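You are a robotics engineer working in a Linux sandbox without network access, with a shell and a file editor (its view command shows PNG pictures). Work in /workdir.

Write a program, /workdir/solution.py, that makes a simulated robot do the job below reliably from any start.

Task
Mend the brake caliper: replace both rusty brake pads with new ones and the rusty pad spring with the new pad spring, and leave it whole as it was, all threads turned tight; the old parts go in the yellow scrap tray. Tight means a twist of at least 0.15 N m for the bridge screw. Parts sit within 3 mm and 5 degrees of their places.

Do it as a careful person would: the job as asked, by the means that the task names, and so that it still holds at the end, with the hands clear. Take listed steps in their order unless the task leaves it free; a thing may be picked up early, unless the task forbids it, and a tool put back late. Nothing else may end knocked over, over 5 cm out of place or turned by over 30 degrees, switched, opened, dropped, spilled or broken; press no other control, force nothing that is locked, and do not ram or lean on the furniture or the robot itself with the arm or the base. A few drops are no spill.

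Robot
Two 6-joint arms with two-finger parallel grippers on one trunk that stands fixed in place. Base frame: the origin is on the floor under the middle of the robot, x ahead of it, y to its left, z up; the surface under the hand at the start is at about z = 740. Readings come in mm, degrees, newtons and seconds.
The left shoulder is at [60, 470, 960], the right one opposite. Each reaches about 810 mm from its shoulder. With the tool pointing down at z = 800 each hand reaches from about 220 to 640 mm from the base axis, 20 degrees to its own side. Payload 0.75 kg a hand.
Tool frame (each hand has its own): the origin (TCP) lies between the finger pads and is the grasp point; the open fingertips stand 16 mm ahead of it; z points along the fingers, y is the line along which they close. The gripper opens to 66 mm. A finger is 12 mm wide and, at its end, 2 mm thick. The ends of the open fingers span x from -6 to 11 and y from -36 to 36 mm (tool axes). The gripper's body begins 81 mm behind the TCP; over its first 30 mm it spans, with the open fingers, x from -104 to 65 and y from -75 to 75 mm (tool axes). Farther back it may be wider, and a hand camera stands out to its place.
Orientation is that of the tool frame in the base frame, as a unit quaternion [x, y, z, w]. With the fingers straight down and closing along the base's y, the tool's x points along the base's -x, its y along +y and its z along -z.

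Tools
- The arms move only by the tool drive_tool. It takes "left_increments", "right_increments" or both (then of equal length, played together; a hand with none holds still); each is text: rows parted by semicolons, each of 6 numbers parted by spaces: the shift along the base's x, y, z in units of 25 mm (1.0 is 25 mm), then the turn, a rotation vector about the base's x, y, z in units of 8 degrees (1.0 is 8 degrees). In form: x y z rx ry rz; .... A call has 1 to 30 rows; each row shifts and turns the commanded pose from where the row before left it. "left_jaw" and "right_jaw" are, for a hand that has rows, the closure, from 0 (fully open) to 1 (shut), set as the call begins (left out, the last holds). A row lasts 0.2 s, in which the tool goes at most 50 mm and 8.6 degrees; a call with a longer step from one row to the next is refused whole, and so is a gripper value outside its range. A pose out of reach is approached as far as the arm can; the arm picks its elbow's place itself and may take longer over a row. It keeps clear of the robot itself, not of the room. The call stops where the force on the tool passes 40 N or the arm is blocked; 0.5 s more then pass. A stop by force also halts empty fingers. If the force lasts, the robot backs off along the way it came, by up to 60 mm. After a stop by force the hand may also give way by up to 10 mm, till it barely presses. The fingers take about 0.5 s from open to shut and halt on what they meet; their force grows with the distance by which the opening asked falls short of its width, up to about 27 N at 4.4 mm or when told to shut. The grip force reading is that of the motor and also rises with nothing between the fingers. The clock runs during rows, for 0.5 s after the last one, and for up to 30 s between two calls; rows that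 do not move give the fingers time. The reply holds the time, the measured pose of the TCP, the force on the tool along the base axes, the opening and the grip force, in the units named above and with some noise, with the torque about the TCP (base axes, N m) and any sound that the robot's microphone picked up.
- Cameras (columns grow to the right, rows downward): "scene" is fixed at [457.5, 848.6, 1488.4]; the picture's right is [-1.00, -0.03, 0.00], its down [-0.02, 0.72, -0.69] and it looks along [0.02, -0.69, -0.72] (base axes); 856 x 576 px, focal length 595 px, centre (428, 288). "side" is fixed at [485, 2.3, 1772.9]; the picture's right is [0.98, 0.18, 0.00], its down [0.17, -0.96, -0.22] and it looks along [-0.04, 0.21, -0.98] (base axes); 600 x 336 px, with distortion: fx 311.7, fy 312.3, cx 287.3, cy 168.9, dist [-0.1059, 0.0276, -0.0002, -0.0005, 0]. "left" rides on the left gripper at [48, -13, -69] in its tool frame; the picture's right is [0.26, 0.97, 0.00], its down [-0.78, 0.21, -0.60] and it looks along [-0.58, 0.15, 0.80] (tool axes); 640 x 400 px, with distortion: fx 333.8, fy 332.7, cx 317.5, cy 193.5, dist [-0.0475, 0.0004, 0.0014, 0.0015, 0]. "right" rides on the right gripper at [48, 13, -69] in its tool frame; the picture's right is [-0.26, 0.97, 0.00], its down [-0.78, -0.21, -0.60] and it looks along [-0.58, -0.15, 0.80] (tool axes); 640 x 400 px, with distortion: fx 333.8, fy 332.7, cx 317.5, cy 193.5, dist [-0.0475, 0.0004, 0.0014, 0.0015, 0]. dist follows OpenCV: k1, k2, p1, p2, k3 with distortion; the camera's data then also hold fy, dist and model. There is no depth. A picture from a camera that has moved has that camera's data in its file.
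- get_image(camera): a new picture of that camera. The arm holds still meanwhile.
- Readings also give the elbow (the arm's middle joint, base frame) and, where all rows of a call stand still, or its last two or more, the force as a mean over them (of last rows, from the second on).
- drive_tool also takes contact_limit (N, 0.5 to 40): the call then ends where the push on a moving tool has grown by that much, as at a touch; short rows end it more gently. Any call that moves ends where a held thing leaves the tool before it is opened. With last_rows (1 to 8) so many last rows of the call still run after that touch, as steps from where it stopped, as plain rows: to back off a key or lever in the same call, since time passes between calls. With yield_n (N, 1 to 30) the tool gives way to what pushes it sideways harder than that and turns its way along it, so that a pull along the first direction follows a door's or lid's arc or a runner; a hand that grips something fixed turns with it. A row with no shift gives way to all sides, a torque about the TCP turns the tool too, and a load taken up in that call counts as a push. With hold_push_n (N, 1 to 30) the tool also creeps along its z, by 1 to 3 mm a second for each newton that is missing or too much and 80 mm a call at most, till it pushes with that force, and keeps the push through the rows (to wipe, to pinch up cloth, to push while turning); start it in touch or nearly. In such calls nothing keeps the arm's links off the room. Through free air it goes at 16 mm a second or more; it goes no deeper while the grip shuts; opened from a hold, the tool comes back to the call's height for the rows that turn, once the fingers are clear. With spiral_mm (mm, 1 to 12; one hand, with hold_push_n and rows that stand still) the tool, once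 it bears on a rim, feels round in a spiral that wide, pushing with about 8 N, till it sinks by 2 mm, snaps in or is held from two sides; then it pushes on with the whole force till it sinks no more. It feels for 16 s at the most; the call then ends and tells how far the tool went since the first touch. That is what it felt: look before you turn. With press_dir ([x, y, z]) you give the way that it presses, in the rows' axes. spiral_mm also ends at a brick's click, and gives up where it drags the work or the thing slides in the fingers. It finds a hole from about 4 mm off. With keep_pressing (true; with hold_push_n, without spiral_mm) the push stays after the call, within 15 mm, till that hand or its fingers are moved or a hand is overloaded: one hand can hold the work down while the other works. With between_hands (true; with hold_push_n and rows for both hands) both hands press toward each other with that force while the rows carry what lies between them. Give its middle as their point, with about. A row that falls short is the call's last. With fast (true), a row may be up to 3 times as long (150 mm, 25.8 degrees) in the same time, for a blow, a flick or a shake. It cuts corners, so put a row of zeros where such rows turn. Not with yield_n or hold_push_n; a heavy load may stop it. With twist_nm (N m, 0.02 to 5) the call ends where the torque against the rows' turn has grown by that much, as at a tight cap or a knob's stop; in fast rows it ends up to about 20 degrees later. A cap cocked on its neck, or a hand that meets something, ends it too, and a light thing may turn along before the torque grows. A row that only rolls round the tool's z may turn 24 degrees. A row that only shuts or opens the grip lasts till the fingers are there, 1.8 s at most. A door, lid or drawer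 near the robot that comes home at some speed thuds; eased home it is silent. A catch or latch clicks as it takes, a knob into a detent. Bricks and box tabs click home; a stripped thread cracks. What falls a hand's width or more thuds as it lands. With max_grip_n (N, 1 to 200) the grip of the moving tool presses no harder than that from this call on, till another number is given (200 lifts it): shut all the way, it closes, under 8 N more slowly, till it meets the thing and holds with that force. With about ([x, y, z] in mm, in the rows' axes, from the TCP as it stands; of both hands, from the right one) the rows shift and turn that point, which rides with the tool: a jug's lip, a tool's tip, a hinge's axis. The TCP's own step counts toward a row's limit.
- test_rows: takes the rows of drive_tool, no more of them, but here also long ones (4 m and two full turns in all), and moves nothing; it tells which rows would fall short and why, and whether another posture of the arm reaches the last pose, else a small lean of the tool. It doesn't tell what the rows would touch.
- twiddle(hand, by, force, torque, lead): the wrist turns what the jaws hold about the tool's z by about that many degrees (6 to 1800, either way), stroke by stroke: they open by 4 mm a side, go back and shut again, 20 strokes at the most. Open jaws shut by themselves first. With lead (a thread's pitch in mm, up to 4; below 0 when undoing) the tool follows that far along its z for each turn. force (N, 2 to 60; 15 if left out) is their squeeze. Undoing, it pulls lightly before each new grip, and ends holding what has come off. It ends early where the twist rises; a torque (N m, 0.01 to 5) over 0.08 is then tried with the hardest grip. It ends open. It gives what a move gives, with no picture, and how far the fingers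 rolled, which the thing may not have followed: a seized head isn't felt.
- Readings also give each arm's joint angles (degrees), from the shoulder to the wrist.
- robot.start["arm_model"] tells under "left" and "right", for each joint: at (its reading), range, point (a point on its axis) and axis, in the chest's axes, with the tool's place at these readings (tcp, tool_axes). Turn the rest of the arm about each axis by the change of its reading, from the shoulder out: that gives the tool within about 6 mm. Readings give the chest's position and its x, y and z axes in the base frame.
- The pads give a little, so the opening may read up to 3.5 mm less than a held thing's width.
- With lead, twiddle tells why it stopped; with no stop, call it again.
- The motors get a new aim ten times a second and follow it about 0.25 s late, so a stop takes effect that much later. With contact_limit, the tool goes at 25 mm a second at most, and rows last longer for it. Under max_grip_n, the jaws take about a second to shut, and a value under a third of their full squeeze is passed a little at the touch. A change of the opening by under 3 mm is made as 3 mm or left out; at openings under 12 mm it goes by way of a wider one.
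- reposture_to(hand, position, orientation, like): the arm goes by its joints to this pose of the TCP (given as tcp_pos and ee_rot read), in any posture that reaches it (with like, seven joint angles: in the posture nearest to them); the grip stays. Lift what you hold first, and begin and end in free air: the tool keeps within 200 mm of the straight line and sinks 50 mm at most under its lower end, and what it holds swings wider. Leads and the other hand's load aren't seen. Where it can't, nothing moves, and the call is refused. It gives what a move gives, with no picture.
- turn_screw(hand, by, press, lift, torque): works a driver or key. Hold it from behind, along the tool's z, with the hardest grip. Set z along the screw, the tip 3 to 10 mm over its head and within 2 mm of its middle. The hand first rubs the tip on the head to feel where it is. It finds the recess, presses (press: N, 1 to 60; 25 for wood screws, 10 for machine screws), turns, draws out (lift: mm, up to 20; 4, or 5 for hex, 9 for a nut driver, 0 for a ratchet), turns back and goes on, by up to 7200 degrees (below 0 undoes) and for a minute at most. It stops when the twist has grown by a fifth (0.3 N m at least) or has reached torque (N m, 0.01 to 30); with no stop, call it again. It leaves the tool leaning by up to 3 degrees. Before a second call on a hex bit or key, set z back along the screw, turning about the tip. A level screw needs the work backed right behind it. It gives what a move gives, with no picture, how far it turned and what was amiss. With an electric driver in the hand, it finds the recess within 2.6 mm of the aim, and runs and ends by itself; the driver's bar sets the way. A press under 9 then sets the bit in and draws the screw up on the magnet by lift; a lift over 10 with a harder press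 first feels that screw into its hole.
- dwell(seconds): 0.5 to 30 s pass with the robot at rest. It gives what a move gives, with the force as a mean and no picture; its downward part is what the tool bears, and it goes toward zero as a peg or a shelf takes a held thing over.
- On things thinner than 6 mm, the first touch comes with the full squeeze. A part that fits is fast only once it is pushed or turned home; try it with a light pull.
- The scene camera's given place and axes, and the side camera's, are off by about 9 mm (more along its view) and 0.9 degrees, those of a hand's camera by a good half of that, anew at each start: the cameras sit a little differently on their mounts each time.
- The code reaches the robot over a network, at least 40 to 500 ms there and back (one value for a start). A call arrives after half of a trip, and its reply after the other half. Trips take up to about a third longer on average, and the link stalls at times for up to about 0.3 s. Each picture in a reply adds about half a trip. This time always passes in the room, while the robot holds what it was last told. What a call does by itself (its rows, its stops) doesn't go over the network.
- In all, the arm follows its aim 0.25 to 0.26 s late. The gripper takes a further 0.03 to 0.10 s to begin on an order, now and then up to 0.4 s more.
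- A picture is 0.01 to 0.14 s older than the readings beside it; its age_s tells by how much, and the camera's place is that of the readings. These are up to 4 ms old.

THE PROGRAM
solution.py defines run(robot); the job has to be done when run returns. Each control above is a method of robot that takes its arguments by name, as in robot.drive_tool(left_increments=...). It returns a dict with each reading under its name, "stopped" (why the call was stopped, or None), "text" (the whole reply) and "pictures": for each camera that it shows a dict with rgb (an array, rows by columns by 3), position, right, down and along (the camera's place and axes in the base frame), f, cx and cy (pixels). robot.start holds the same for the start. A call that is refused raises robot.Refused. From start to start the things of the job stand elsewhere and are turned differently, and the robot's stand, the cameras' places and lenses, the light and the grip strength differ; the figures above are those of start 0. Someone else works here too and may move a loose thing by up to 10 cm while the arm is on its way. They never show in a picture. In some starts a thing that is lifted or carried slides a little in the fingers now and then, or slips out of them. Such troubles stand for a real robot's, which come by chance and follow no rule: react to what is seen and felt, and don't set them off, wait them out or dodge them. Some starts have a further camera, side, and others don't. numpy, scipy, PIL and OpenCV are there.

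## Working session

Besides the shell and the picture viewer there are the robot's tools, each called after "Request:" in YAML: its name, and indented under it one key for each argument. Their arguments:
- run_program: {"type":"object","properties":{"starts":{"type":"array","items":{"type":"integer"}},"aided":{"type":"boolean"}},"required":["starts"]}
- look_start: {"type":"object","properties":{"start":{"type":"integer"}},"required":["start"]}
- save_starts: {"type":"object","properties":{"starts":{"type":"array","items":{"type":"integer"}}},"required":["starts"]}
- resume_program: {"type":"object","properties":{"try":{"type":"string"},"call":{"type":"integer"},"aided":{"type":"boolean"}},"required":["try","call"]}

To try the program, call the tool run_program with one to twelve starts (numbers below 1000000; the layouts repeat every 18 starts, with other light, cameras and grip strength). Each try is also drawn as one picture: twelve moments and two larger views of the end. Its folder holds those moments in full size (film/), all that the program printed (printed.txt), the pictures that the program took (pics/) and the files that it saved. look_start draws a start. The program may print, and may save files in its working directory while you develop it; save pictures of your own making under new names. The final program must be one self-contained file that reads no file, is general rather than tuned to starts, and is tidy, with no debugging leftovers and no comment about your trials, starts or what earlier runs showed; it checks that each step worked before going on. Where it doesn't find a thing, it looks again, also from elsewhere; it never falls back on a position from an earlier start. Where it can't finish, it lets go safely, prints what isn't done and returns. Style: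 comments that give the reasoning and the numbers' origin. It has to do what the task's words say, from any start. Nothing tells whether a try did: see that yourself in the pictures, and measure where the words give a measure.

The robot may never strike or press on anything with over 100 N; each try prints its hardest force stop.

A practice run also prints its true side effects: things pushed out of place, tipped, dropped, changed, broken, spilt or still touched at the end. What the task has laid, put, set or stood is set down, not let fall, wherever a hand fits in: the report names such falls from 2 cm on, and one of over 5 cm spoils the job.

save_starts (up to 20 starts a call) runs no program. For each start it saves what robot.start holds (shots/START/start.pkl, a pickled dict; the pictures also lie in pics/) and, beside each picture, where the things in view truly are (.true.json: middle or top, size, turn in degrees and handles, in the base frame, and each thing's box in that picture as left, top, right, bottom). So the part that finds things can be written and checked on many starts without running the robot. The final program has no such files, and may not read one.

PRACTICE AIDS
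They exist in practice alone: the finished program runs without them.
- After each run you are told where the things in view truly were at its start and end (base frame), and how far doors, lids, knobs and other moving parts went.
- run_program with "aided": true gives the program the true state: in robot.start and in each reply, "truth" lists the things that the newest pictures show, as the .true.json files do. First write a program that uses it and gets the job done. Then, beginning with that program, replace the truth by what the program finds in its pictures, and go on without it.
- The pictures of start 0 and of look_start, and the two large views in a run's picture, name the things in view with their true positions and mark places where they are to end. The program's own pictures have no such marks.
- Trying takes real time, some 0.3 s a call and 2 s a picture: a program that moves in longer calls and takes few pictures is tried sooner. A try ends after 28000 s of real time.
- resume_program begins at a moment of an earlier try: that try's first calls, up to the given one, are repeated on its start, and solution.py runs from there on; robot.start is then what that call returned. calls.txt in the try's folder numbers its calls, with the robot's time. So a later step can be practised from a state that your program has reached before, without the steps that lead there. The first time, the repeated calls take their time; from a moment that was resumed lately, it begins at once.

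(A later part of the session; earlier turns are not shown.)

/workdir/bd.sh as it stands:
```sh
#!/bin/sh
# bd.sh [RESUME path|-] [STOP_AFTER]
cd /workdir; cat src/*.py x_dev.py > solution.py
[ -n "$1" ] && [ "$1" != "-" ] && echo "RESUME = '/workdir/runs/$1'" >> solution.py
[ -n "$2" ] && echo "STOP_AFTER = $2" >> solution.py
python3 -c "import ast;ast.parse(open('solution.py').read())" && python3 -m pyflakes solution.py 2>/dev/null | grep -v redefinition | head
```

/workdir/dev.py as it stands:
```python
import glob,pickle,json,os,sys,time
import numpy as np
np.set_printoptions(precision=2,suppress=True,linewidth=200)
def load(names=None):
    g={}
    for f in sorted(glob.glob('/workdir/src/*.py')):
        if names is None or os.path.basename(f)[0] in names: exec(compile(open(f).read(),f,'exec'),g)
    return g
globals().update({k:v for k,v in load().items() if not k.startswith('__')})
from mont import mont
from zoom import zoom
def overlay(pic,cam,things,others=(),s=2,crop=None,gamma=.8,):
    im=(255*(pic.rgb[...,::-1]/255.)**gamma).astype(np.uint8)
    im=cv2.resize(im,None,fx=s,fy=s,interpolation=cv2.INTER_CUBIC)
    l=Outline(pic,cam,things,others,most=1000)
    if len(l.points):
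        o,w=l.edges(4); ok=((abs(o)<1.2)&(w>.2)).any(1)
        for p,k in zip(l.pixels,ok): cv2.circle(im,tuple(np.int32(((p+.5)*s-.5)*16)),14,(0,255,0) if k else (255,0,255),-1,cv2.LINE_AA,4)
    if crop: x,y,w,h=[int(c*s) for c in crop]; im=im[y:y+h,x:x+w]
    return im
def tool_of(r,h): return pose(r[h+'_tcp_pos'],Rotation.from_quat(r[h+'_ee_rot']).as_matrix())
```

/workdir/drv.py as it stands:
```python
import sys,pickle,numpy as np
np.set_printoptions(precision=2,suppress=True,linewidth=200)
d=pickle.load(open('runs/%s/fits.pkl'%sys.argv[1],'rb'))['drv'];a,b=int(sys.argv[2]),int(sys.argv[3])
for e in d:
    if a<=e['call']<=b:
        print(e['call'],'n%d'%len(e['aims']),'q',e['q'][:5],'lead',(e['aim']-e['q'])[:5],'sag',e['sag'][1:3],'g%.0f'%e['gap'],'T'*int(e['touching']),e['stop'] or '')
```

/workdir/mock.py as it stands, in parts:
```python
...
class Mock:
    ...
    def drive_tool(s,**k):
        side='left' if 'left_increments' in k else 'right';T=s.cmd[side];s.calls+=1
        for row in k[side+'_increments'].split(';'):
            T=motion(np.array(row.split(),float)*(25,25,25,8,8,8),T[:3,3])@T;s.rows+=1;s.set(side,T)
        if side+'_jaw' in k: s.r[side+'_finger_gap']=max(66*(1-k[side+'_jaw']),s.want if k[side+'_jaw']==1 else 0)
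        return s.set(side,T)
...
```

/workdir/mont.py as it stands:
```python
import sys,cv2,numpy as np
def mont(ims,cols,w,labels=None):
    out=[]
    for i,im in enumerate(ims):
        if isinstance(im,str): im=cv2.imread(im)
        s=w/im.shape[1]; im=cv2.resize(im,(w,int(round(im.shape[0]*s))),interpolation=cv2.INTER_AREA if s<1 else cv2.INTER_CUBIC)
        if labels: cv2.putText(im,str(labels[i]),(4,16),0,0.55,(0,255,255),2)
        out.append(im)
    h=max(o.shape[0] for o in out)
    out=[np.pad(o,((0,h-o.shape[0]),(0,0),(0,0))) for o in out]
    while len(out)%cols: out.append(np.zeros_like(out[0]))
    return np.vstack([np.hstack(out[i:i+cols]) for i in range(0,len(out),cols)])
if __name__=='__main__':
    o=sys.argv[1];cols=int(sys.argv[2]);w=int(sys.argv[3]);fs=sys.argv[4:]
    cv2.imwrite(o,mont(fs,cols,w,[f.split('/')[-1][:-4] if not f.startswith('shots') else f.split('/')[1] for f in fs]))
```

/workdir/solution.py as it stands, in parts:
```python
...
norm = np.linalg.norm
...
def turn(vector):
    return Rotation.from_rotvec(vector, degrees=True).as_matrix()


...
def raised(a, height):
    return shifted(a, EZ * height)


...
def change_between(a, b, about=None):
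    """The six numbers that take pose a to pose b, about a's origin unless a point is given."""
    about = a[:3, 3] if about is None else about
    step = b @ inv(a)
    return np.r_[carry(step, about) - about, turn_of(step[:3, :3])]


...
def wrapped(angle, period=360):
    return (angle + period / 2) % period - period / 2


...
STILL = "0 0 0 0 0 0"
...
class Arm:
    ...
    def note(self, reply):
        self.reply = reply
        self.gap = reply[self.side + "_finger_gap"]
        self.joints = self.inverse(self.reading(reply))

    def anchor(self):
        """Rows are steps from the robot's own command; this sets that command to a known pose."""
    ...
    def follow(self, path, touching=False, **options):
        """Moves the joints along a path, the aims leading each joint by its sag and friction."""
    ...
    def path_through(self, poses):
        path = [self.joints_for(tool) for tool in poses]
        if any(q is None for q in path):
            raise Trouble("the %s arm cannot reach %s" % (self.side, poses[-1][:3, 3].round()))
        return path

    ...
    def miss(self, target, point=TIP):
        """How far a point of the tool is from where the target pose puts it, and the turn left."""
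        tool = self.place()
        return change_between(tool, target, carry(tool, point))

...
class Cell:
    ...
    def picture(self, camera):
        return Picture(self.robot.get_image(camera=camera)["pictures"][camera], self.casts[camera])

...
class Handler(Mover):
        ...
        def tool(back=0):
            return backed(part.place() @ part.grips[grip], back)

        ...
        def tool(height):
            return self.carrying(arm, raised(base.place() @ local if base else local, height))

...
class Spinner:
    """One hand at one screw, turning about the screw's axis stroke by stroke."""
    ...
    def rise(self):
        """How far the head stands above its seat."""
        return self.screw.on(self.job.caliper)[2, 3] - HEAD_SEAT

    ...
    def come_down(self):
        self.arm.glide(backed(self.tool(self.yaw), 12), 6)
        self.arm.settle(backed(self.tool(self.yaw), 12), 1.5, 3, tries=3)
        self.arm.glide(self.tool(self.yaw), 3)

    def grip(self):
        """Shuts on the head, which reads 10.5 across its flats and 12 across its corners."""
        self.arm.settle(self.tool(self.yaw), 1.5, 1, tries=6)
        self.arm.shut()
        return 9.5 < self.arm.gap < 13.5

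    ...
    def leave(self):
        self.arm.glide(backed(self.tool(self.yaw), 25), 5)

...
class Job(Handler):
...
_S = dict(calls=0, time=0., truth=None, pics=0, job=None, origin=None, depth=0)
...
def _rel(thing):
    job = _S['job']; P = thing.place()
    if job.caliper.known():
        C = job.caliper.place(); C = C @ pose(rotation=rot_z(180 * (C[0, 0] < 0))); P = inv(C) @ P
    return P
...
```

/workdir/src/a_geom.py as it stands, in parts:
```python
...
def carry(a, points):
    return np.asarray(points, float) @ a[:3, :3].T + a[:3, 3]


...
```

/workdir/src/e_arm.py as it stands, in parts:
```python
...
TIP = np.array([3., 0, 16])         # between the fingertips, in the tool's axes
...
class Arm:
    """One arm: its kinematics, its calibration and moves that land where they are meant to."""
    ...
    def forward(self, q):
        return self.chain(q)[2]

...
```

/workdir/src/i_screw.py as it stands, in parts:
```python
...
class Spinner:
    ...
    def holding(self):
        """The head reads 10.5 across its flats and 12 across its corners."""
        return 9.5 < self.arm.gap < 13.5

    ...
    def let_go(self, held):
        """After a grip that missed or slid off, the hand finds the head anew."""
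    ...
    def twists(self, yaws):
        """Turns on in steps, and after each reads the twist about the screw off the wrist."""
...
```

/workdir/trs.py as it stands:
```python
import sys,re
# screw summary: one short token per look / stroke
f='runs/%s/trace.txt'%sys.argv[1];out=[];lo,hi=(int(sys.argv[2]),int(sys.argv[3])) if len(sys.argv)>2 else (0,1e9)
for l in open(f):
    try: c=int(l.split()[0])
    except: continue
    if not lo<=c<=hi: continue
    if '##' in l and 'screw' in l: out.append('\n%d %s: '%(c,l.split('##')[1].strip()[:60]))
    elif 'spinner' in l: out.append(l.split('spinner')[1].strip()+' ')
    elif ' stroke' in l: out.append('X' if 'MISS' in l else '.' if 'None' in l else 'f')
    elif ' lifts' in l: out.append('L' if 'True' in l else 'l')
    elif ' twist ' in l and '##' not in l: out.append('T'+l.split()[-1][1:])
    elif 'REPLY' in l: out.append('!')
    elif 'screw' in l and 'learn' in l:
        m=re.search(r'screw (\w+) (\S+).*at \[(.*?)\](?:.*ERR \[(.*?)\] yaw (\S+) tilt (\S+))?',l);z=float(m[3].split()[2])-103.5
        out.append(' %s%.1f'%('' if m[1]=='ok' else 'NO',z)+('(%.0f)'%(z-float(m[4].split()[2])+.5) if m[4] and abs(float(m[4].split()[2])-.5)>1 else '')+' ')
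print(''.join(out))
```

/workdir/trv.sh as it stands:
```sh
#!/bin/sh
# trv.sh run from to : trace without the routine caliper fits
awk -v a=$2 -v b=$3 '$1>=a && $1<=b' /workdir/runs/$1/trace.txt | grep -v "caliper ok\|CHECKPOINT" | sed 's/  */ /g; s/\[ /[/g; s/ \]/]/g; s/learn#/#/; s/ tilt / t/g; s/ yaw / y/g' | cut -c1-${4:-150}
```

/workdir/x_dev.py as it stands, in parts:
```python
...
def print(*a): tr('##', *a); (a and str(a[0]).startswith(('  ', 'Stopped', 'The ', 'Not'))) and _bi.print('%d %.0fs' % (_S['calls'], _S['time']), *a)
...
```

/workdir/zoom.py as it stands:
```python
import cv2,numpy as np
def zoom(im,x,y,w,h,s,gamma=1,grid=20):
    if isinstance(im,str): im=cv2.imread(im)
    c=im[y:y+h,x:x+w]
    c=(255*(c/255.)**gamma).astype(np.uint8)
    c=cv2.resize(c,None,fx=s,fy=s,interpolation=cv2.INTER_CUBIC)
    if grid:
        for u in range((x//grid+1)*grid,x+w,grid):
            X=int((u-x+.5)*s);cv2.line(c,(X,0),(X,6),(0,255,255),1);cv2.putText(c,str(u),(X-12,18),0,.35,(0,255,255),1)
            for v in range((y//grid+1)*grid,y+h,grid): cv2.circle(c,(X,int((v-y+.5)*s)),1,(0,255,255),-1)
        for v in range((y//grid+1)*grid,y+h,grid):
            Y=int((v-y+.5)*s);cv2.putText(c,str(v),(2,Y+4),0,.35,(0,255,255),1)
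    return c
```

```bash
cd /workdir && tail -3 mon.txt; sort -k2 -n mon.txt | tail -1; ./trv.sh 025_start0 535 550 150; echo; ./trv.sh 025_start2 535 545 150; echo; ./trv.sh 025_start15 560 566 150; echo; ./trv.sh 025_start6 416 437 150; echo;  ./trv.sh 025_start7 388 467 150
```

```text
18:02:52 541 0.03 3
18:03:52 363 0.01 2
18:04:52 378 0.35 1
17:43:51 1898 2.30 23
 538 1140 settle False 3 [-0.4 0.7 -2. 0.5 0.2 -0.2]
 539 1142 shut 4.6 force 27
 541 1145 settle True 1 [-0.3 -0.3 -0.5 -0.4 -0.4 0.7]
 542 1145 #134 p100 l new pad ok 96/0.94 d 0.6/0.3 at [-148.8 -150.1 63.] y-80 t1 ERR [0.2 -0.1 1.] y-0 t1
 545 1156 #136 p101 l new pad ok 79/0.85 d 0.1/0.1 at [19.7 6.8 190.3] y-180 t0 ERR [-0.3 -0.2 1.3] y0 t0
 548 1160 #138 p102 l new pad ok 80/0.89 d 0.1/0.1 at [19.3 1.6 148.1] y180 t0 ERR [0.3 0.6 1.1] y-0 t0
 549 1162 REPLY drive_tool stopped in row 5 (left hand): the held thing left the tool; the commanded pose is now the measured one | stopped in row 5 (
 550 1163 ## the new pad slipped out of the fingers; trying again
 550 1163 find new pad

 535 1184 #112 p85 l new pad ok 89/0.98 d 0.2/0.2 at [-81.4 -150.1 32.9] y-140 t0 ERR [-0.4 0.9 0.9] y0 t0
 536 1186 settle True 0 [-0. 0.7 -0.9 -0.1 0.1 -0.1]
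 537 1186 #113 p86 l new pad ok 94/1.00 d 0.3/0.2 at [-81.2 -150.3 33.] y-140 t0 ERR [-0.2 0.7 1.] y0 t0
 538 1189 settle True 0 [0.8 0.3 -0.3 -0.1 0. 0.3]
 539 1191 shut 4.8 force 21
 542 1195 settle True 2 [0.1 0.3 0.8 -0.2 -0.1 0.]
 543 1195 #114 p87 l new pad ok 74/0.98 d 0.6/0.3 at [-81.6 -151.2 61.4] y-140 t1 ERR [0.4 0.8 0.4] y-0 t0
 544 1203 REPLY drive_tool stopped in row 30 (left hand): the held thing left the tool; the commanded pose is now the measured one | stopped in row 30
 545 1204 ## the new pad slipped out of the fingers; trying again
 545 1204 Traceback (most recent call last):

 563 1109 settle False 3 [-0.5 0.5 0.2 0.8 -0.2 0.3]
 564 1111 shut 4.6 force 22
 565 1113 REPLY drive_tool stopped in row 8 (right hand): the held thing left the tool; the commanded pose is now the measured one | stopped in row 8 
 566 1114 ## the new pad slipped out of the fingers; trying again
 566 1114 Traceback (most recent call last):

 416 851 shut 25.2 force 30
 419 856 REPLY drive_tool stopped in row 2 (left hand): the held thing left the tool; the commanded pose is now the measured one | stopped in row 2 (l
 420 857 ## the bridge slipped out of the fingers; trying again
 420 857 find bridge
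 432 888 #65 p55 l bridge NO 39/0.27 d 0.0/0.0 at [246.5 25.6 8.9] y8 t0 ERR [249.5 25.6 -97.1] y11 t7
 437 900 #66 p57 l bridge ok 34/1.00 d 20.1/0.1 at [93.6 322.9 9.8] y2 t0 ERR [96.6 322.9 -96.2] y5 t7
 437 900 found True [563.5 377.2 740.] 3
 437 900 ## no hand can bring the bridge to its place; trying again
 437 900 ## no hand can bring the bridge to its place; trying again
 437 900 ## no hand can bring the bridge to its place; trying again
 437 900 ## no hand can bring the bridge to its place; trying again
 437 900 ## Stopped, since no hand can bring the bridge to its place. Not done: take off the bridge; scrap the rusty spring; scrap the first rusty pad

 388 934 settle True 0 [-0.3 -0.1 1.3 0.1 -0.1 -0.1]
 389 934 #70 p55 l rusty spring NO 19/0.42 d 0.0/0.0 at [0. -0. 96.3] y-0 t0 ERR [1. 1. 0.3] y-0 t0
 391 938 settle True 1 [-1. 0.2 0.8 0.4 0.5 0.4]
 392 940 shut 20.2 force 33
 393 943 settle True 0 [0.6 -1.6 4. -0.5 -0.6 -0.]
 394 943 #71 p56 l rusty spring ok 134/0.82 d 2.3/0.8 at [-2.7 1.3 121.6] y-0 t0 ERR [-0.7 -0.7 0.6] y-0 t1
 396 956 ## the rusty spring slipped out of the fingers; trying again
 399 962 #72 p57 l scrap tray NO 50/0.44 d 0.0/0.0 at [13.2 285.8 19.2] y2 t0 ERR [3.2 5.8 -0.8] y0 t0
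 399 962 find scrap tray
 409 991 #73 p61 l scrap tray NO 74/0.49 d 0.0/0.0 at [12.5 271.6 19.3] y2 t0 ERR [2.5 -8.4 -0.7] y0 t0
 414 1004 #74 p63 l scrap tray NO 54/0.37 d 0.0/0.0 at [13.8 290.3 19.2] y2 t0 ERR [3.8 10.3 -0.8] y-0 t0
 429 1042 #75 p68 r scrap tray ok 146/0.80 d 4.1/0.6 at [11.3 280.9 19.9] y2 t0 ERR [1.3 0.9 -0.1] y-0 t0
 429 1042 found True [485.5 329.4 740.3] 2
 429 1042 find rusty spring
 439 1076 #76 p71 l rusty spring NO 19/0.33 d 0.0/0.0 at [125.4 259.1 5.6] y150 t0 ERR [69.4 8.1 -146.4] y-13 t16
 445 1094 REPLY drive_tool stopped in row 26 (left hand): the held thing left the tool; the commanded pose is now the measured one | heard: thud stopp
 446 1095 ## the left arm was stopped on its way: stopped in row 26 (left hand): the held thing left the tool; the commanded pose is now the measured 
 448 1098 #77 p74 l scrap tray ok 111/0.72 d 4.5/0.6 at [11.5 282.7 20.3] y2 t0 ERR [0.5 2.7 0.3] y0 t0
 448 1098 find rusty spring
 459 1131 #78 p78 l rusty spring NO 0/0.00 d 0.0/0.0 at [-158.2 222.6 6.7] y48 t0 ERR [-17.2 16.6 -15.3] y-7 t180
 464 1144 #79 p80 l rusty spring ok 34/0.89 d 19.5/0.9 at [-134. 202. 6.7] y54 t0 ERR [7. -4. -15.3] y-1 t180
 464 1144 found True [340.6 250.3 740.] 55
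 464 1144 pick rusty spring left grip 76 lean 5 [-40. 37. 108. 13. 36. -97.] at [-134. 202. 6.7] y54 t0 ERR [7. -4. -15.3] y-1 t180
 467 1156 #80 p81 l rusty spring NO 13/0.20 d 0.0/0.0 at [-134. 202. 6.7] y54 t0 ERR [7. -4. -15.3] y-1 t180
 467 1156 ## the rusty spring is not where it was; trying again
```

```bash
cd /workdir && cat > carry.py <<'E'
import sys,re,pickle,numpy as np
# one line per carry: part, then gap after each call and in-hand corrections
for run in sys.argv[1:]:
    drv=pickle.load(open('runs/%s/fits.pkl'%run,'rb'))['drv'];ev=[];name=None;held=False
    for l in open('runs/%s/trace.txt'%run):
        w=l.split()
        if len(w)<3 or not w[0].isdigit(): continue
        c=int(w[0])
        if w[2]=='pick': name=' '.join(w[3:w.index('grip')-1]);ev.append((c,'\n %d %s %s'%(c,name,w[w.index('grip')-1][0])))
        elif w[2]=='shut' and name and not held: held=True;ev.append((c,'g%s/%sN'%(w[3],w[5])))
        elif w[2]=='release': held=False;name=None;ev.append((c,'rel'))
        elif w[2]=='##' and held: held=False;name=None;ev.append((c,'## '+' '.join(w[3:])[:40]))
        elif held and w[2].startswith('learn') and name in l:
            m=re.search(r' (ok|NO) \S+ d ([\d.]+)/([\d.]+)',l)
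            if m[1]=='NO' or float(m[2])>1.5 or float(m[3])>2: ev.append((c,'%d:%s%s/%s'%(c,'' if m[1]=='ok' else 'NO',m[2],m[3])))
    g=None
    for e in drv:
        if e['held'] and g is not None and abs(e['gap']-g)>.35: ev.append((e['call']-.1,'%d:gap%.1f'%(e['call'],e['gap'])))
        g=e['gap'] if not e['held'] or g is None or abs(e['gap']-g)>.35 else g
    s=' '.join(x for _,x in sorted(ev,key=lambda e:e[0]))
    print(run,*[l for l in s.split('\n') if ':' in l or '##' in l],sep='\n')
E
python3 carry.py 025_start{0,1,2,3,5,6,7,9,10,15,16,17} | cut -c1-200
```

```text
025_start0
 360 rusty pad l g4.6/27N 372:2.1/1.0 rel 
 488 new pad r g4.6/27N 510:2.5/0.5 rel 
 521 new pad l g4.6/27N ## the new pad slipped out of the fingers; 
025_start1
 568 new spring r g19.2/29N 587:NO0.0/0.0 587:NO0.0/0.0 591:NO0.0/0.0 591:NO0.0/0.0 594:gap18.6 rel 
025_start2
 353 bridge l g25.2/21N 368:0.6/2.3 rel 
 386 rusty spring l g19.4/21N 405:gap19.0 rel 
 460 rusty pad l g4.8/21N 476:NO0.0/0.0 rel 
 525 new pad l g4.8/21N ## the new pad slipped out of the fingers; 
025_start3
 532 rusty pad l g4.5/33N 555:NO0.0/0.0 rel 
025_start5
 441 rusty spring l g19.3/23N 457:1.8/0.6 rel 
 477 rusty pad l g4.7/23N 497:2.0/1.0 rel 
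025_start6
 401 bridge l g25.2/30N ## the bridge slipped out of the fingers; t
025_start7
 380 rusty spring l g20.2/33N 394:2.3/0.8 396:gap16.6 ## the rusty spring slipped out of the fing 
025_start9
 427 rusty spring r g19.7/31N 441:1.8/0.6 rel 
025_start10
 503 new pad r g4.6/24N 523:1.6/0.6 rel 
 688 new spring l g20.4/24N 706:gap19.6 719:gap19.2 ## the new spring does not reach its seat;  730:gap18.8 rel 
 734 new spring l g19.2/24N 766:gap18.8 ## the new spring does not reach its seat;  777:gap18.4 rel 
025_start15
 408 bridge l g25.2/22N 431:gap25.8 rel 
 548 new pad r g4.6/22N ## the new pad slipped out of the fingers; 
025_start16
 419 rusty spring r g20.2/29N 441:1.6/0.1 rel 
 491 rusty pad l g4.5/29N 508:2.2/1.3 rel 
 603 new pad r g4.5/29N 627:NO0.0/0.0 627:4.6/1.0 rel 
025_start17
 440 rusty pad l g4.4/31N 460:NO0.0/0.0 rel 
 536 new pad l g4.4/31N 574:gap4.9 575:gap4.4 ## the new pad does not go into the caliper rel 
 585 new pad l g4.4/31N 614:gap4.8 615:gap4.4 ## the new pad does not go into the caliper rel 
 749 new spring r g20.1/31N 770:NO0.0/0.0 770:NO0.0/0.0 773:NO0.0/0.0 773:NO0.0/0.0 780:NO0.0/0.0 ## the new spring does not reach its seat;  rel 
```

```bash
cd /workdir && ./trv.sh 025_start16 612 628 130 | grep -v settle; echo; ./trv.sh 025_start0 366 372 130| grep -v settle; echo; ./trv.sh 025_start3 542 556 130| grep -v settle; echo; ./trv.sh 025_start6 401 416 130; python3 trs.py 025_start6; python3 drv.py 025_start6 416 420 | cut -c1-140
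```

```text
 613 1209 #115 p92 r rack ok 69/1.00 d 0.1/0.0 
 613 1209 #116 p92 r new pad ok 64/1.00 d 0.2/0.3 at [80.4 -260.1 36.2] y-0 t0 ERR [3.4 -0.1 0.2] y-0 t0
 616 1212 #117 p93 r rack ok 62/0.98 d 0.4/0.0 
 616 1212 #118 p93 r new pad ok 70/1.00 d 0.3/0.2 at [80.4 -260.1 36.4] y-0 t0 ERR [3.4 -0.1 0.4] y-0 t0
 621 1218 shut 4.5 force 29
 624 1221 #119 p94 r new pad ok 95/0.99 d 0.8/0.6 at [78.9 -260.6 69.] y-0 t1 ERR [2.9 -0.6 1.] y-0 t1
 627 1230 #121 p95 r new pad NO 14/0.24 d 0.0/0.0 at [-20.4 -10.4 188.8] y0 t0 ERR [-0.4 0.6 5.8] y0 t1
 627 1230 #122 p95 r new pad ok 64/0.86 d 4.6/1.0 at [-20.7 -11. 184.2] y-0 t1 ERR [-0.7 -0. 1.2] y-0 t1

 366 825 #82 p65 l rusty pad ok 44/0.75 d 0.0/0.0 at [-18.5 -0. 76.] y-0 t0 ERR [0.5 -0. 0.] y-0 t0
 368 828 #84 p66 l rusty pad ok 45/0.77 d 0.0/0.0 at [-18.5 0. 76.] y-0 t0 ERR [0.5 0. 0.] y-0 t0
 370 832 shut 4.6 force 27
 372 836 #85 p67 l rusty pad ok 46/0.92 d 2.1/1.0 at [-18.5 1.2 137.] y0 t1 ERR [0.5 1.2 3.] y0 t1

 546 1026 #95 p74 l rusty pad NO 9/0.22 d 0.0/0.0 at [18.5 0. 76.] y180 t0 ERR [0.5 0. 0.] y0 t0
 551 1032 shut 4.5 force 33
 555 1038 #96 p75 l rusty pad NO 27/0.56 d 0.0/0.0 at [19.2 1.8 139.8] y180 t1 ERR [0.2 -0.2 0.8] y-0 t0
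 555 1038 #97 p75 l rusty pad ok 30/0.58 d 1.0/0.1 at [19.3 1.8 140.8] y180 t1 ERR [0.3 -0.2 1.8] y-0 t0

 401 831 ## take off the bridge
 401 831 pick bridge left grip 25 lean 15 [-40. 56. 48. -18. 63. 52.] at [0. 0. 104.] y-180 t0 ERR [0. 0. 0.] y0 t0
 405 837 #60 p49 l bridge ok 82/0.81 d 0.2/0.1 at [-0. -0. 104.] y-180 t0 ERR [-0. -0. -0.] y0 t0
 407 839 #62 p50 l bridge ok 100/0.87 d 0.2/0.1 at [-0. -0. 104.] y180 t0 ERR [-0. -0. 0.] y-0 t0
 410 844 settle True 2 [-0.3 -0.9 0.7 -0.2 -0.4 0.2]
 411 844 #64 p51 l bridge ok 122/0.98 d 0.2/0.0 at [-0. -0. 104.] y-180 t0 ERR [-0. -0. 0.] y0 t0
 415 849 settle False 3 [0.8 0.6 -0.4 -0.1 -0.2 -0.2]
 416 851 shut 25.2 force 30

75 undo the first screw: left 20 -50 50  0.2 f... 1.5 ... 2.5 ... 3.7 ... 4.8 ... 5.8 .X 6.3 . 6.5 ... 7.6 .l... 7.8 .L
303 undo the second screw: left 0 -160 160  0.2 f. 1.5 . 2.5 . 4.1 . 5.4 . 6.7 !X 6.8 l. 7.8 .L!
437 Stopped, since no hand can bring the bridge to its place. No: 
416 n0 q [-40.41  55.77  48.23 -17.42  63.33] lead [ 0.09 -1.44 -0.88 -0.33 -0.23] sag [-1.14 -0.54] g25  
417 n8 q [-40.4   55.02  46.01 -16.94  67.33] lead [ 0.08 -2.8  -1.6  -0.08  0.61] sag [-1.14 -0.54] g25  
```

```bash
cd /workdir && cat > tru.py <<'E'
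import sys,pickle
# tru.py run from to name... : changes of the true pose
d=pickle.load(open('runs/%s/fits.pkl'%sys.argv[1],'rb'))['fits'];last=None
for f in d:
    if int(sys.argv[2])<=f['call']<=int(sys.argv[3]):
        s=' '.join('%s y%d t%s;'%([int(x) for x in t['centre']],t['yaw'],t.get('tilt')) for t in f['truth'] if t['name'] in sys.argv[4:])
        if s!=last: print(f['call'],s)
        last=s
E
python3 tru.py 025_start6 262 437 "bridge screw" "pad bridge" | cut -c1-130; grep REPLY runs/025_start6/trace.txt | cut -c1-400; python3 - <<'E'
import pickle,sys
sys.path.insert(0,'/workdir')
from dev import *
st=pickle.load(open('runs/025_start6/start.pkl','rb'))
class R: start=st
a=Arm(R,'left')
for e in pickle.load(open('runs/025_start6/fits.pkl','rb'))['drv']:
    if 294<=e['call']<=303 or 393<=e['call']<=419: print(e['call'],'z%.1f'%carry(a.forward(e['q']),TIP)[2],'g%.1f'%e['gap'],end=' | ')
E
```

```text
262 [475, 50, 844] y-90 t0; [475, 106, 843] y-90 t0; [475, -6, 851] y159 t0;
293 [475, 50, 844] y-90 t0; [475, 106, 843] y-90 t0; [475, -6, 851] y103 t0;
306 [475, 50, 844] y-90 t0; [475, 106, 843] y-90 t0; [475, -6, 851] y101 t0;
329 [475, 50, 844] y-90 t0; [475, 106, 845] y-79 t0; [475, -6, 851] y101 t0;
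341 [475, 50, 844] y-90 t0; [475, 106, 846] y-119 t0; [475, -6, 851] y101 t0;
350 [475, 50, 844] y-90 t0; [475, 106, 847] y-160 t0; [475, -6, 851] y101 t0;
360 [475, 50, 844] y-90 t0; [475, 106, 848] y157 t0; [475, -6, 851] y101 t0;
375 [475, 50, 844] y-90 t0; [475, 106, 849] y115 t0; [475, -6, 851] y101 t0;
384 [475, 50, 844] y-90 t0; [475, 106, 849] y110 t0; [475, -6, 851] y101 t0;
395 [475, 50, 844] y-90 t0; [475, 106, 850] y73 t0; [475, -6, 851] y101 t0;
405 [475, 50, 844] y-90 t0; [475, 106, 850] y48 t0; [475, -6, 851] y101 t0;
432 [472, 50, 846] y-93 t7; [475, 106, 850] y48 t0; [466, -5, 856] y86 t26;
 380   788 REPLY drive_tool stopped in row 1 (left hand): the held thing left the tool; the commanded pose is now the measured one | stopped in row 1 (left hand): the held thing left the tool; the commanded pose is now the measured one
 419   856 REPLY drive_tool stopped in row 2 (left hand): the held thing left the tool; the commanded pose is now the measured one | stopped in row 2 (left hand): the held thing left the tool; the commanded pose is now the measured one
295 z868.7 g23.7 | 296 z872.5 g23.7 | 297 z872.6 g23.7 | 298 z869.0 g23.7 | 299 z869.7 g11.5 | 300 z878.2 g11.5 | 301 z869.3 g11.5 | 302 z868.9 g23.5 | 303 z889.2 g23.5 | 394 z865.2 g23.9 | 396 z863.9 g23.9 | 397 z862.9 g12.2 | 398 z868.2 g10.5 | 399 z867.4 g10.5 | 400 z863.8 g24.6 | 401 z888.5 g24.6 | 403 z894.1 g32.5 | 404 z941.3 g32.5 | 406 z893.4 g32.5 | 408 z870.6 g32.5 | 409 z868.1 g32.5 | 410 z869.8 g32.5 | 412 z854.0 g32.3 | 413 z854.3 g32.3 | 414 z854.6 g32.3 | 415 z855.7 g32.5 | 416 z856.6 g25.2 | 417 z874.1 g25.2 | 
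```

```bash
cd /workdir && for s in 1 3 5 9 10 16; do echo "== $s $(grep -m1 'shut 25' runs/025_start$s/trace.txt | awk '{print $NF}')N"; python3 trs.py 025_start$s | grep tighten | sed 's/tighten the//; s/screw://' | awk '{n=index($0,"T"); print $1,$3,$4,$5,$6, "misses", gsub(/X/,"X"), substr($0,n-14)}' | cut -c1-200; done; ./trv.sh 025_start15 548 564 130 | grep "pick\|settle"; python3 drv.py 025_start15 562 566
```

```text
== 1 29N
713 right 0 -160 160 misses 0  . 1.4 . 0.3 fT.21fT.20fT.22
867 right 0 -160 160 misses 1  . 1.8 . 0.8 fT.07. -0.3 fT.21fT.20!X 0.0 T.00. -0.1 fT.19
== 3 33N
845 left 0 -160 160 misses 0  . 2.1 . 0.6 fT.03. -0.2 fT.23fT.26fT.19
1036 right 25 -50 50 misses 1 0 ... 0.9(2) fT.04... 0.0 fT.19fT.22!X 0.1 T.00... 0.2 fT.20
== 5 23N
785 left 20 -50 50 misses 2  1.2 ... 0.2 fT.12!X 0.7 T.00... 0.0 fT.15fT.16fT.09!X 0.1 T.00... 0.0 fT.12fT.16fT.15fT.15
1238 right 0 -160 160 misses 0  . 1.1 . 0.2 fT.16fT.13fT.11fT.14fT.16fT.17
== 9 31N
809 right 25 -50 50 misses 2  ... -0.1(1) fT.14fT.19X 0.2 T.00... 0.0 fT.16!X 0.1 T.00... -0.1 fT.20
1149 right 0 -160 160 misses 1  . 1.1 . 0.0 fT.19fT.23!X -0.2 T.00. 0.0 fT.22
== 10 24N
911 right 20 -55 55 misses 4  2.0 ... 0.6 fT.04... 0.1 fT.10fT.13fT.15fT.12!X 0.0 T.00!X 0.1 !X 0.0 . 0.0 !X -0.1 T.00... -0.1 fT.11fT.12fT.15
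1400 left 0 -160 160 misses 2  . 1.1 . 0.2 fT.18fT.17!X 0.1 T.00. 0.2 X 0.1 T.00. -0.1 fT.17
== 16 29N
825 left 20 -50 45 misses 1 ... 0.1 X 0.1 T.00.... 0.1 fT.17fT.18fT.10fT.17
1180 right 0 -160 160 misses 1  . 1.8 . 0.8 fT.05. -0.3 fT.20fT.21!X 0.0 T.00. 0.0 fT.23
 548 1075 pick new pad right grip 26 lean 10 [29. 62. 46. 12. 67. -66.] at [24.6 -259.2 36.6] y-0 t0 ERR [1.6 0.8 0.6] y-0 t0
 558 1105 settle True 0 [-0.5 0.6 1.8 0.2 -0. 0.3]
 563 1109 settle False 3 [-0.5 0.5 0.2 0.8 -0.2 0.3]
562 n1 q [28.95 62.14 45.8  11.41 68.08] lead [ 0.15 -2.16 -0.27  0.17  0.11] sag [-0.98 -0.47] g14  
563 n1 q [28.96 62.43 44.59 11.17 69.04] lead [ 0.16 -0.43 -0.68  0.18 -0.04] sag [-1.12 -0.47] g14  
564 n0 q [28.9  62.53 44.46 11.3  69.12] lead [ 0.21 -0.54 -0.55  0.05 -0.12] sag [-1.12 -0.47] g5  
```

```bash
cd /workdir && cat > tw.py <<'E'
import sys,pickle
from dev import *
run=sys.argv[1];st=pickle.load(open('runs/%s/start.pkl'%run,'rb'))
class R: start=st
A={s:Arm(R,s) for s in('left','right')};seq=[];n=0
for e in pickle.load(open('runs/%s/fits.pkl'%run,'rb'))['drv']:
    if e['call']<int(sys.argv[2]): continue
    if e['touching'] and 0<len(e['aims'])<=5 and not e['held']: seq.append((-A[e['side']].forward(e['q'])[:3,2]@e['M'],e['gap'],(e['aim']-e['q'])[5]))
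    elif seq:
        s=np.array(seq);seq=[]
        if len(s)==6 and s[0,1]>20: print(e['call'],'idle %.2f lag %.2f'%(s[:,0].mean(),s[:,2].mean()),end=' ')
        elif len(s)==12:
            print(*['%d/%d/%d'%(round(m*100),round(l*10),round(g*10-100)) for m,g,l in s]);n+=1
            if n>=int(sys.argv[3]): break
E
python3 tw.py 025_start5 1238 6; python3 tw.py 025_start5 785 4;  python3 tw.py 025_start3 845 3; python3 tru.py 025_start5 1080 1480 "bridge screw" | cut -c1-90 | tail -12
```

```text
1337 idle -0.01 lag 0.30 15/10/15 15/7/19 12/12/21 4/7/21 5/4/19 2/1/17 2/0/13 -6/-2/8 9/7/6 19/10/8 17/9/12 18/10/15
1361 idle 0.01 lag 0.10 20/17/10 19/12/15 14/9/19 5/5/21 5/4/22 3/1/21 0/1/19 -3/-2/13 -3/-2/8 9/8/6 19/12/10 17/13/13
1388 idle 0.03 lag 0.13 -7/-1/13 -5/1/10 6/2/6 23/11/8 13/9/12 10/10/15 14/9/19 12/6/21 5/5/21 4/2/19 1/-1/15 -5/-3/10
1413 idle 0.02 lag 0.25 10/6/21 5/3/21 5/1/19 1/1/15 -7/0/12 -2/-4/8 13/9/6 21/13/10 15/10/13 15/9/19 13/8/21 8/8/21
1438 idle 0.02 lag 0.14 21/14/8 22/13/12 17/10/15 16/11/19 12/7/21 8/5/21 3/3/19 -2/-1/15 -3/-2/10 1/-1/6 16/13/6 21/13/12
1462 idle 0.01 lag 0.10 17/13/6 23/14/10 17/10/15 10/10/19 7/7/21 2/5/21 3/5/19 -1/-1/15 -6/-5/12 -4/-1/6 16/10/6 17/9/12
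945 idle -0.01 lag 0.15 -5/7/6 -2/3/6 0/10/6 2/8/6 1/9/6 9/8/6 15/15/8 9/10/13 5/6/17 -1/5/19 8/6/21 -6/1/21
969 idle -0.02 lag 0.22 1021 idle -0.03 lag 0.32 13/16/15 12/10/17 7/10/19 10/4/21 8/2/19 -7/-1/17 -9/-1/13 -9/-2/8 0/10/6 21/12/8 12/12/13 10/11/17
1049 idle -0.02 lag 0.30 -3/3/6 16/9/8 12/13/12 13/12/15 13/12/19 4/11/21 1/1/21 -7/2/19 -1/-3/15 -9/-1/12 -6/3/6 6/10/6
1079 idle -0.02 lag 0.34 4/7/21 1/8/21 -7/1/19 -12/2/17 -4/-3/12 -13/-4/8 4/6/6 10/11/10 5/12/13 6/6/19 3/5/21 3/3/21
936 idle 0.01 lag 0.23 3/3/5 2/3/5 5/2/5 3/6/5 4/4/5 4/6/5 2/1/5 7/3/5 1/3/5 3/5/5 2/2/5 2/4/5
968 idle 0.03 lag 0.25 13/8/18 8/6/20 5/3/18 1/1/15 -8/-5/10 -5/-1/5 20/12/5 26/15/8 25/15/8 28/15/12 19/13/15 16/13/18
992 idle 0.03 lag 0.10 23/13/18 11/9/20 11/8/20 5/4/20 5/3/18 -3/1/12 -5/-3/8 14/10/5 33/19/8 31/16/12 24/15/15 23/11/20
1116 [475, 6, 843] y-97 t0; [475, -106, 851] y115 t0;
1137 [475, 6, 843] y-98 t0; [475, -106, 851] y115 t0;
1245 [475, 6, 843] y-99 t0; [475, -106, 851] y115 t0;
1264 [475, 6, 843] y-99 t0; [475, -106, 850] y151 t0;
1278 [475, 6, 843] y-99 t0; [475, -106, 849] y-155 t0;
1288 [475, 6, 843] y-99 t0; [475, -106, 848] y-98 t0;
1301 [475, 6, 843] y-99 t0; [475, -106, 847] y-55 t0;
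1310 [475, 6, 843] y-99 t0; [475, -106, 846] y-17 t0;
1319 [475, 6, 843] y-99 t0; [475, -106, 844] y25 t0;
1328 [475, 6, 843] y-99 t0; [475, -106, 843] y101 t0;
```

```bash
cd /workdir && grep CHECKPOINT runs/025_start2/trace.txt | head -3; python3 trs.py 025_start2 | cut -c1-200; cat > x8.py <<'E'

def _yaw(sp):
    sp.job.picture(sp.arm.side); c = _rel(sp.screw)[:3, 3] + _S['origin']
    ts = [t for t in _S['truth'] if t['name'] == 'bridge screw' and norm(t['centre'][:2] - c[:2]) < 10]
    return int(wrapped(-90 - ts[0]['yaw'])) if ts else None
def _fast(sp, last, pace):
    a = sp.arm; yaws = np.linspace(sp.yaw, last, int(abs(last - sp.yaw) / pace) + 2)[1:]
    path = a.path_through([sp.tool(y) for y in yaws]); keep = a.drive; got = {}
    a.drive = lambda aims, **k: got.update(aims=aims); a.follow(path, True); del a.drive
    ps = [a.forward(q) for q in (a.aim, *got['aims'])]
    rows = [' '.join('%.6f' % x for x in change_between(p, q) / (25, 25, 25, 8, 8, 8)) for p, q in zip(ps, ps[1:])] + [STILL] * 2
    r = a.robot.drive_tool(**{a.side + '_increments': ';'.join(rows), 'fast': True}); a.note(r); a.aim = got['aims'][-1]; sp.yaw = last; a.rows_played += 40
    if r['stopped']: a.aim = a.joints + a.sag; a.anchor()
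    return not r['stopped'] and sp.holding()
def _exp(job):
  for which in WHICH:
    sp = Spinner(job, job.screws[which]); sp.come_down(); a = sp.arm
    _bi.print('lean', sp.lean, sp.low, sp.high)
    def zero(): sp.screw.local = raised(sp.screw.local, -sp.rise())
    def one(pace, h):
        zero(); sp.flats = h; first, last = min(sp.high, 48), max(sp.low, -48)
        ok = sp.grip(first); z = h - a.miss(sp.tool(first))[2]; t0 = _S['time']
        if pace == 0: ok = ok and len(sp.twists(np.linspace(first, last, 17)[1:])) == 16
        else: ok = ok and (sp.turn(last, pace) if pace < 8.5 else _fast(sp, last, pace))
        sp.let_go(ok)
        return '%s%s(z%.1f)' % ('' if ok else 'X', _yaw(sp), z)
    def loosen():
        sp.flats = 0; y = _yaw(sp); yaw = -40
        for _ in range(8):
            if y <= -12: break
            zero(); sp.let_go(sp.grip(yaw) and sp.turn(yaw + 25, 2.5)); y = _yaw(sp); yaw = yaw + 25 if yaw < 0 else -40
        return y
    for pace, h in ((0, 0), (3.6, 0), (8.2, 0), (16.1, 0), (24.1, 0), (8.2, -.8), (24.1, -.8), (8.2, .8)):
        _bi.print(pace, h, 'from', loosen(), *[one(pace, h) for k in range(4)])
    sp.leave()
Job.steps = lambda self: (_S.update(k=1), [('exp', lambda: _exp(self))])[1]
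WHICH = 0, 1
E
./bd.sh 025_start2/ck01.pkl; cat x8.py >> solution.py
```

```text
   0     0 CHECKPOINT 0
  76   208 CHECKPOINT 1
 255   552 CHECKPOINT 2

76 undo the first screw: right 20 -50 50  -0.1 f... 1.1 f... 2.3 ... 3.2 ... 4.4 ... 5.4 ... 6.5 .l... 7.6 .L
255 undo the second screw: left 0 -160 160  0.2 f. 1.4 . 2.5 . 3.5 . 4.4 . 5.6 . 6.8 .l. 7.2 .L!
```

Request:
resume_program:
  try: "025_start2"
  call: 76
  aided: true

```text
start 2: the program ran to its end; ended at 1727 s after 980 calls; force stops 0; side effects: none; picture: runs/026_start2/film.png
truly, at the start (base frame, mm): new brake pad middle [498.0, -210.0, 776.0], turned -90.0 degrees; new brake pad middle [552.0, -210.0, 776.0], turned -90.0 degrees; new pad spring middle [699.0, -262.0, 746.0], turned -103.0 degrees; pad bridge middle [475.0, 50.0, 844.0], turned -90.0 degrees; bridge screw middle [475.0, 106.0, 843.0], turned -90.0 degrees; bridge screw middle [475.0, -6.0, 843.0], turned -90.0 degrees; rusty brake pad middle [456.0, 50.0, 816.0], turned -90.0 degrees; rusty brake pad middle [494.0, 50.0, 816.0], turned 90.0 degrees; rusty pad spring middle [475.0, 50.0, 836.0], turned -90.0 degrees; scrap top [485.0, 330.0, 744.0], turned -88.0 degrees; yellow scrap tray middle [485.0, 330.0, 760.0], turned -88.0 degrees; green t-handle hex key middle [320.0, -264.0, 800.0], turned -180.0 degrees
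truly, at the end (base frame, mm): new brake pad middle [498.0, -210.0, 776.0], turned -90.0 degrees; new brake pad middle [552.0, -210.0, 776.0], turned -90.0 degrees; new pad spring middle [699.0, -262.0, 746.0], turned -103.0 degrees; pad bridge middle [475.0, 50.0, 844.0], turned -90.0 degrees; bridge screw middle [475.0, 106.0, 843.0], turned -96.0 degrees; bridge screw middle [475.0, -6.0, 843.0], turned -94.0 degrees; rusty brake pad middle [456.0, 50.0, 816.0], turned -90.0 degrees; rusty brake pad middle [494.0, 50.0, 816.0], turned 90.0 degrees; rusty pad spring middle [475.0, 50.0, 836.0], turned -90.0 degrees; scrap top [485.0, 330.0, 744.0], turned -88.0 degrees; green t-handle hex key middle [320.0, -264.0, 800.0], turned -180.0 degrees; yellow scrap tray middle [485.0, 330.0, 760.0], turned -88.0 degrees
lean 20 -50 50
0 0 from -33 6(z-0.4) 6(z0.3) 7(z-1.6) 8(z0.9)
3.6 0 from -22 4(z-0.0) X5(z0.9) 5(z0.1) 5(z-0.4)
8.2 0 from -22 4(z-0.6) 4(z0.8) 5(z0.0) 5(z-0.1)
16.1 0 from -22 4(z-0.5) X5(z1.5) 5(z1.0) 5(z0.7)
24.1 0 from -22 X-22(z7.6) 1(z-2.3) 4(z-0.8) 5(z-0.7)
8.2 -0.8 from -22 4(z-0.3) 5(z1.0) 5(z-0.7) 5(z-0.5)
24.1 -0.8 from -22 4(z-1.0) 5(z-0.7) 5(z-0.1) 5(z-0.5)
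8.2 0.8 from -22 X5(z1.1) X5(z6.3) 5(z0.3) 5(z0.3)
lean 0 -160 160
0 0 from -28 5(z-3.9) X5(z3.6) 8(z0.1) 9(z1.0)
3.6 0 from -29 5(z-0.4) 6(z0.7) 7(z0.6) 7(z-0.6)
8.2 0 from -28 5(z0.4) 5(z0.5) 6(z-1.1) 6(z-0.4)
16.1 0 from -28 5(z-0.7) 5(z0.6) 7(z-0.8) 7(z-0.5)
24.1 0 from -29 5(z-0.4) 7(z-0.6) 7(z0.1) 7(z1.5)
8.2 -0.8 from -28 5(z-1.1) 6(z-0.9) 6(z0.1) 7(z-2.2)
24.1 -0.8 from -28 5(z-0.1) 6(z-0.5) 6(z0.4) 6(z-0.6)
8.2 0.8 from -29 5(z0.5) 5(z-0.6) 6(z1.1) 6(z0.1)
1054 1716s The caliper is mended.
calls 1056 pics 135 sim 1727s real 793s cpu 32s
```

```bash
cd /workdir && ./trv.sh 025_start17 536 580 140; python3 tru.py 025_start17 536 660 "new brake pad" | cut -c1-100;  python3 drv.py 025_start17 568 575 | cut -c1-140
```

```text
 536 1024 pick new pad left grip 23 lean 25 [-62. 59. 56. 5. 38. -16.] at [-104.1 -127.3 32.] y-141 t0 ERR [0.9 -2.3 -27.] y-1 t0
 543 1048 #109 p78 l new pad ok 66/0.87 d 2.6/0.5 at [-104.5 -124.9 32.] y-140 t0 ERR [-0.5 1.1 0.] y1 t0
 546 1050 #110 p79 l new pad ok 91/0.92 d 0.8/0.1 at [-105. -124.3 32.] y-140 t0 ERR [-1. 1.7 0.] y1 t0
 547 1052 settle True 0 [-0.1 0.5 0.1 -0.2 0.3 0.]
 548 1052 #111 p80 l new pad ok 94/0.93 d 0.4/0.1 at [-105.2 -124.1 32.] y-140 t0 ERR [-1.2 1.9 -0.] y1 t0
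 551 1056 settle True 2 [0.5 -0.9 0.9 -0.5 -0.3 -0.3]
 552 1057 shut 4.4 force 31
 554 1060 settle True 1 [-0.1 -1. 1.4 -0.7 -0.6 -0.1]
 555 1060 #112 p81 l new pad ok 74/0.84 d 1.1/0.4 at [-104.7 -122.9 61.8] y-140 t1 ERR [-1.7 1.1 0.8] y-0 t1
 558 1073 #114 p82 l new pad ok 66/0.78 d 0.1/0.1 at [22.4 19.8 193.7] y180 t1 ERR [-0.6 0.8 1.7] y-0 t1
 561 1075 #116 p83 l new pad ok 52/0.70 d 0.0/0.0 at [20.4 0.4 145.] y-180 t0 ERR [-0.6 1.4 1.] y0 t0
 568 1082 settle False 6 [0.8 1.3 -1.4 -0.7 0.2 -0.2]
 569 1082 #118 p84 l new pad ok 69/0.78 d 0.1/0.0 at [14.5 1.2 142.9] y-180 t9 ERR [-0.5 2.2 0.9] y0 t10
 570 1083 settle True 1 [-1.1 0.1 -0.3 -0.5 0.4 -0.1]
 571 1084 lower 1.3 [-1.5 0.4 -1.3 -0.4 0.2 -0.1]
 572 1086 lower 1.4 [2.3 2.9 -1.4 -0.3 0. 0.1]
 574 1090 lower 8.5 [-1.8 1.2 -8.5 0.8 0.1 -0.6]
 575 1092 ## the new pad does not go into the caliper; trying again
 575 1092 set_down None [595. 150. 772.] -140
 578 1100 #119 p85 l new pad ok 75/0.81 d 0.1/0.2 at [122.4 101.2 59.1] y-140 t0 ERR [-1.6 2.2 0.1] y-0 t4
 579 1101 settle True 0 [-0.6 -0.9 0.9 0. 0.3 -0.3]
 580 1103 release at [123.8 99.3 33.4] y-141 t0 ERR [-0.2 0.3 -25.6] y-1 t4 lead [-0.2 1.4 -0.1 -0.2 -0.6 0.]
543 [371, -76, 772] y129 t0; [552, -210, 776] y-90 t0;
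555 [372, -74, 801] y130 t1; [552, -210, 776] y-90 t0;
558 [498, 69, 932] y90 t1; [552, -210, 776] y-90 t0;
561 [496, 49, 884] y90 t0; [552, -210, 776] y-90 t0;
569 [490, 49, 882] y90 t10; [552, -210, 776] y-90 t0;
578 [599, 149, 799] y130 t4; [552, -210, 776] y-90 t0;
588 [600, 148, 772] y129 t0; [552, -210, 776] y-90 t0;
599 [601, 148, 802] y129 t0; [552, -210, 776] y-90 t0;
601 [495, 68, 932] y90 t1; [552, -210, 776] y-90 t0;
603 [491, 52, 878] y90 t1; [552, -210, 776] y-90 t0;
608 [491, 51, 878] y90 t10; [552, -210, 776] y-90 t0;
618 [601, 147, 802] y130 t2; [552, -210, 776] y-90 t0;
628 [600, 147, 772] y129 t0; [552, -210, 776] y-90 t0;
642 [600, 148, 800] y129 t0; [552, -210, 776] y-90 t0;
644 [493, 68, 927] y90 t0; [552, -210, 776] y-90 t0;
647 [494, 49, 885] y90 t1; [552, -210, 776] y-90 t0;
652 [491, 52, 879] y90 t10; [552, -210, 776] y-90 t0;
568 n1 q [-34.37  47.23  58.68 -35.02  53.83] lead [ 0.12 -0.58 -1.53 -0.11  0.46] sag [-1.58 -0.92] g4  
570 n1 q [-34.18  47.3   58.98 -35.43  53.48] lead [ 0.02 -0.45 -0.75 -0.16  0.13] sag [-1.48 -1.2 ] g4  
571 n5 q [-34.09  48.22  59.78 -36.32  52.13] lead [ 0.26 -0.57 -0.11 -0.96 -0.24] sag [-1.48 -1.2 ] g4 T 
572 n4 q [-33.23  48.18  59.88 -36.79  52.82] lead [ 0.63 -0.58 -0.35 -0.75  0.22] sag [-1.48 -1.2 ] g4 T 
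573 n7 q [-36.64  52.5   49.33 -24.55  60.12] lead [-0.16  0.29 -1.4   0.53 -0.01] sag [-1.48 -1.2 ] g5 T 
574 n5 q [-36.36  52.75  49.3  -24.63  59.96] lead [-0.29  0.35 -0.25  0.57 -0.67] sag [-1.48 -1.2 ] g5 T 
575 n7 q [-34.03  47.17  57.91 -35.21  54.9 ] lead [ 0.2  -2.8  -0.12 -0.79 -0.22] sag [-1.48 -1.2 ] g4  
```

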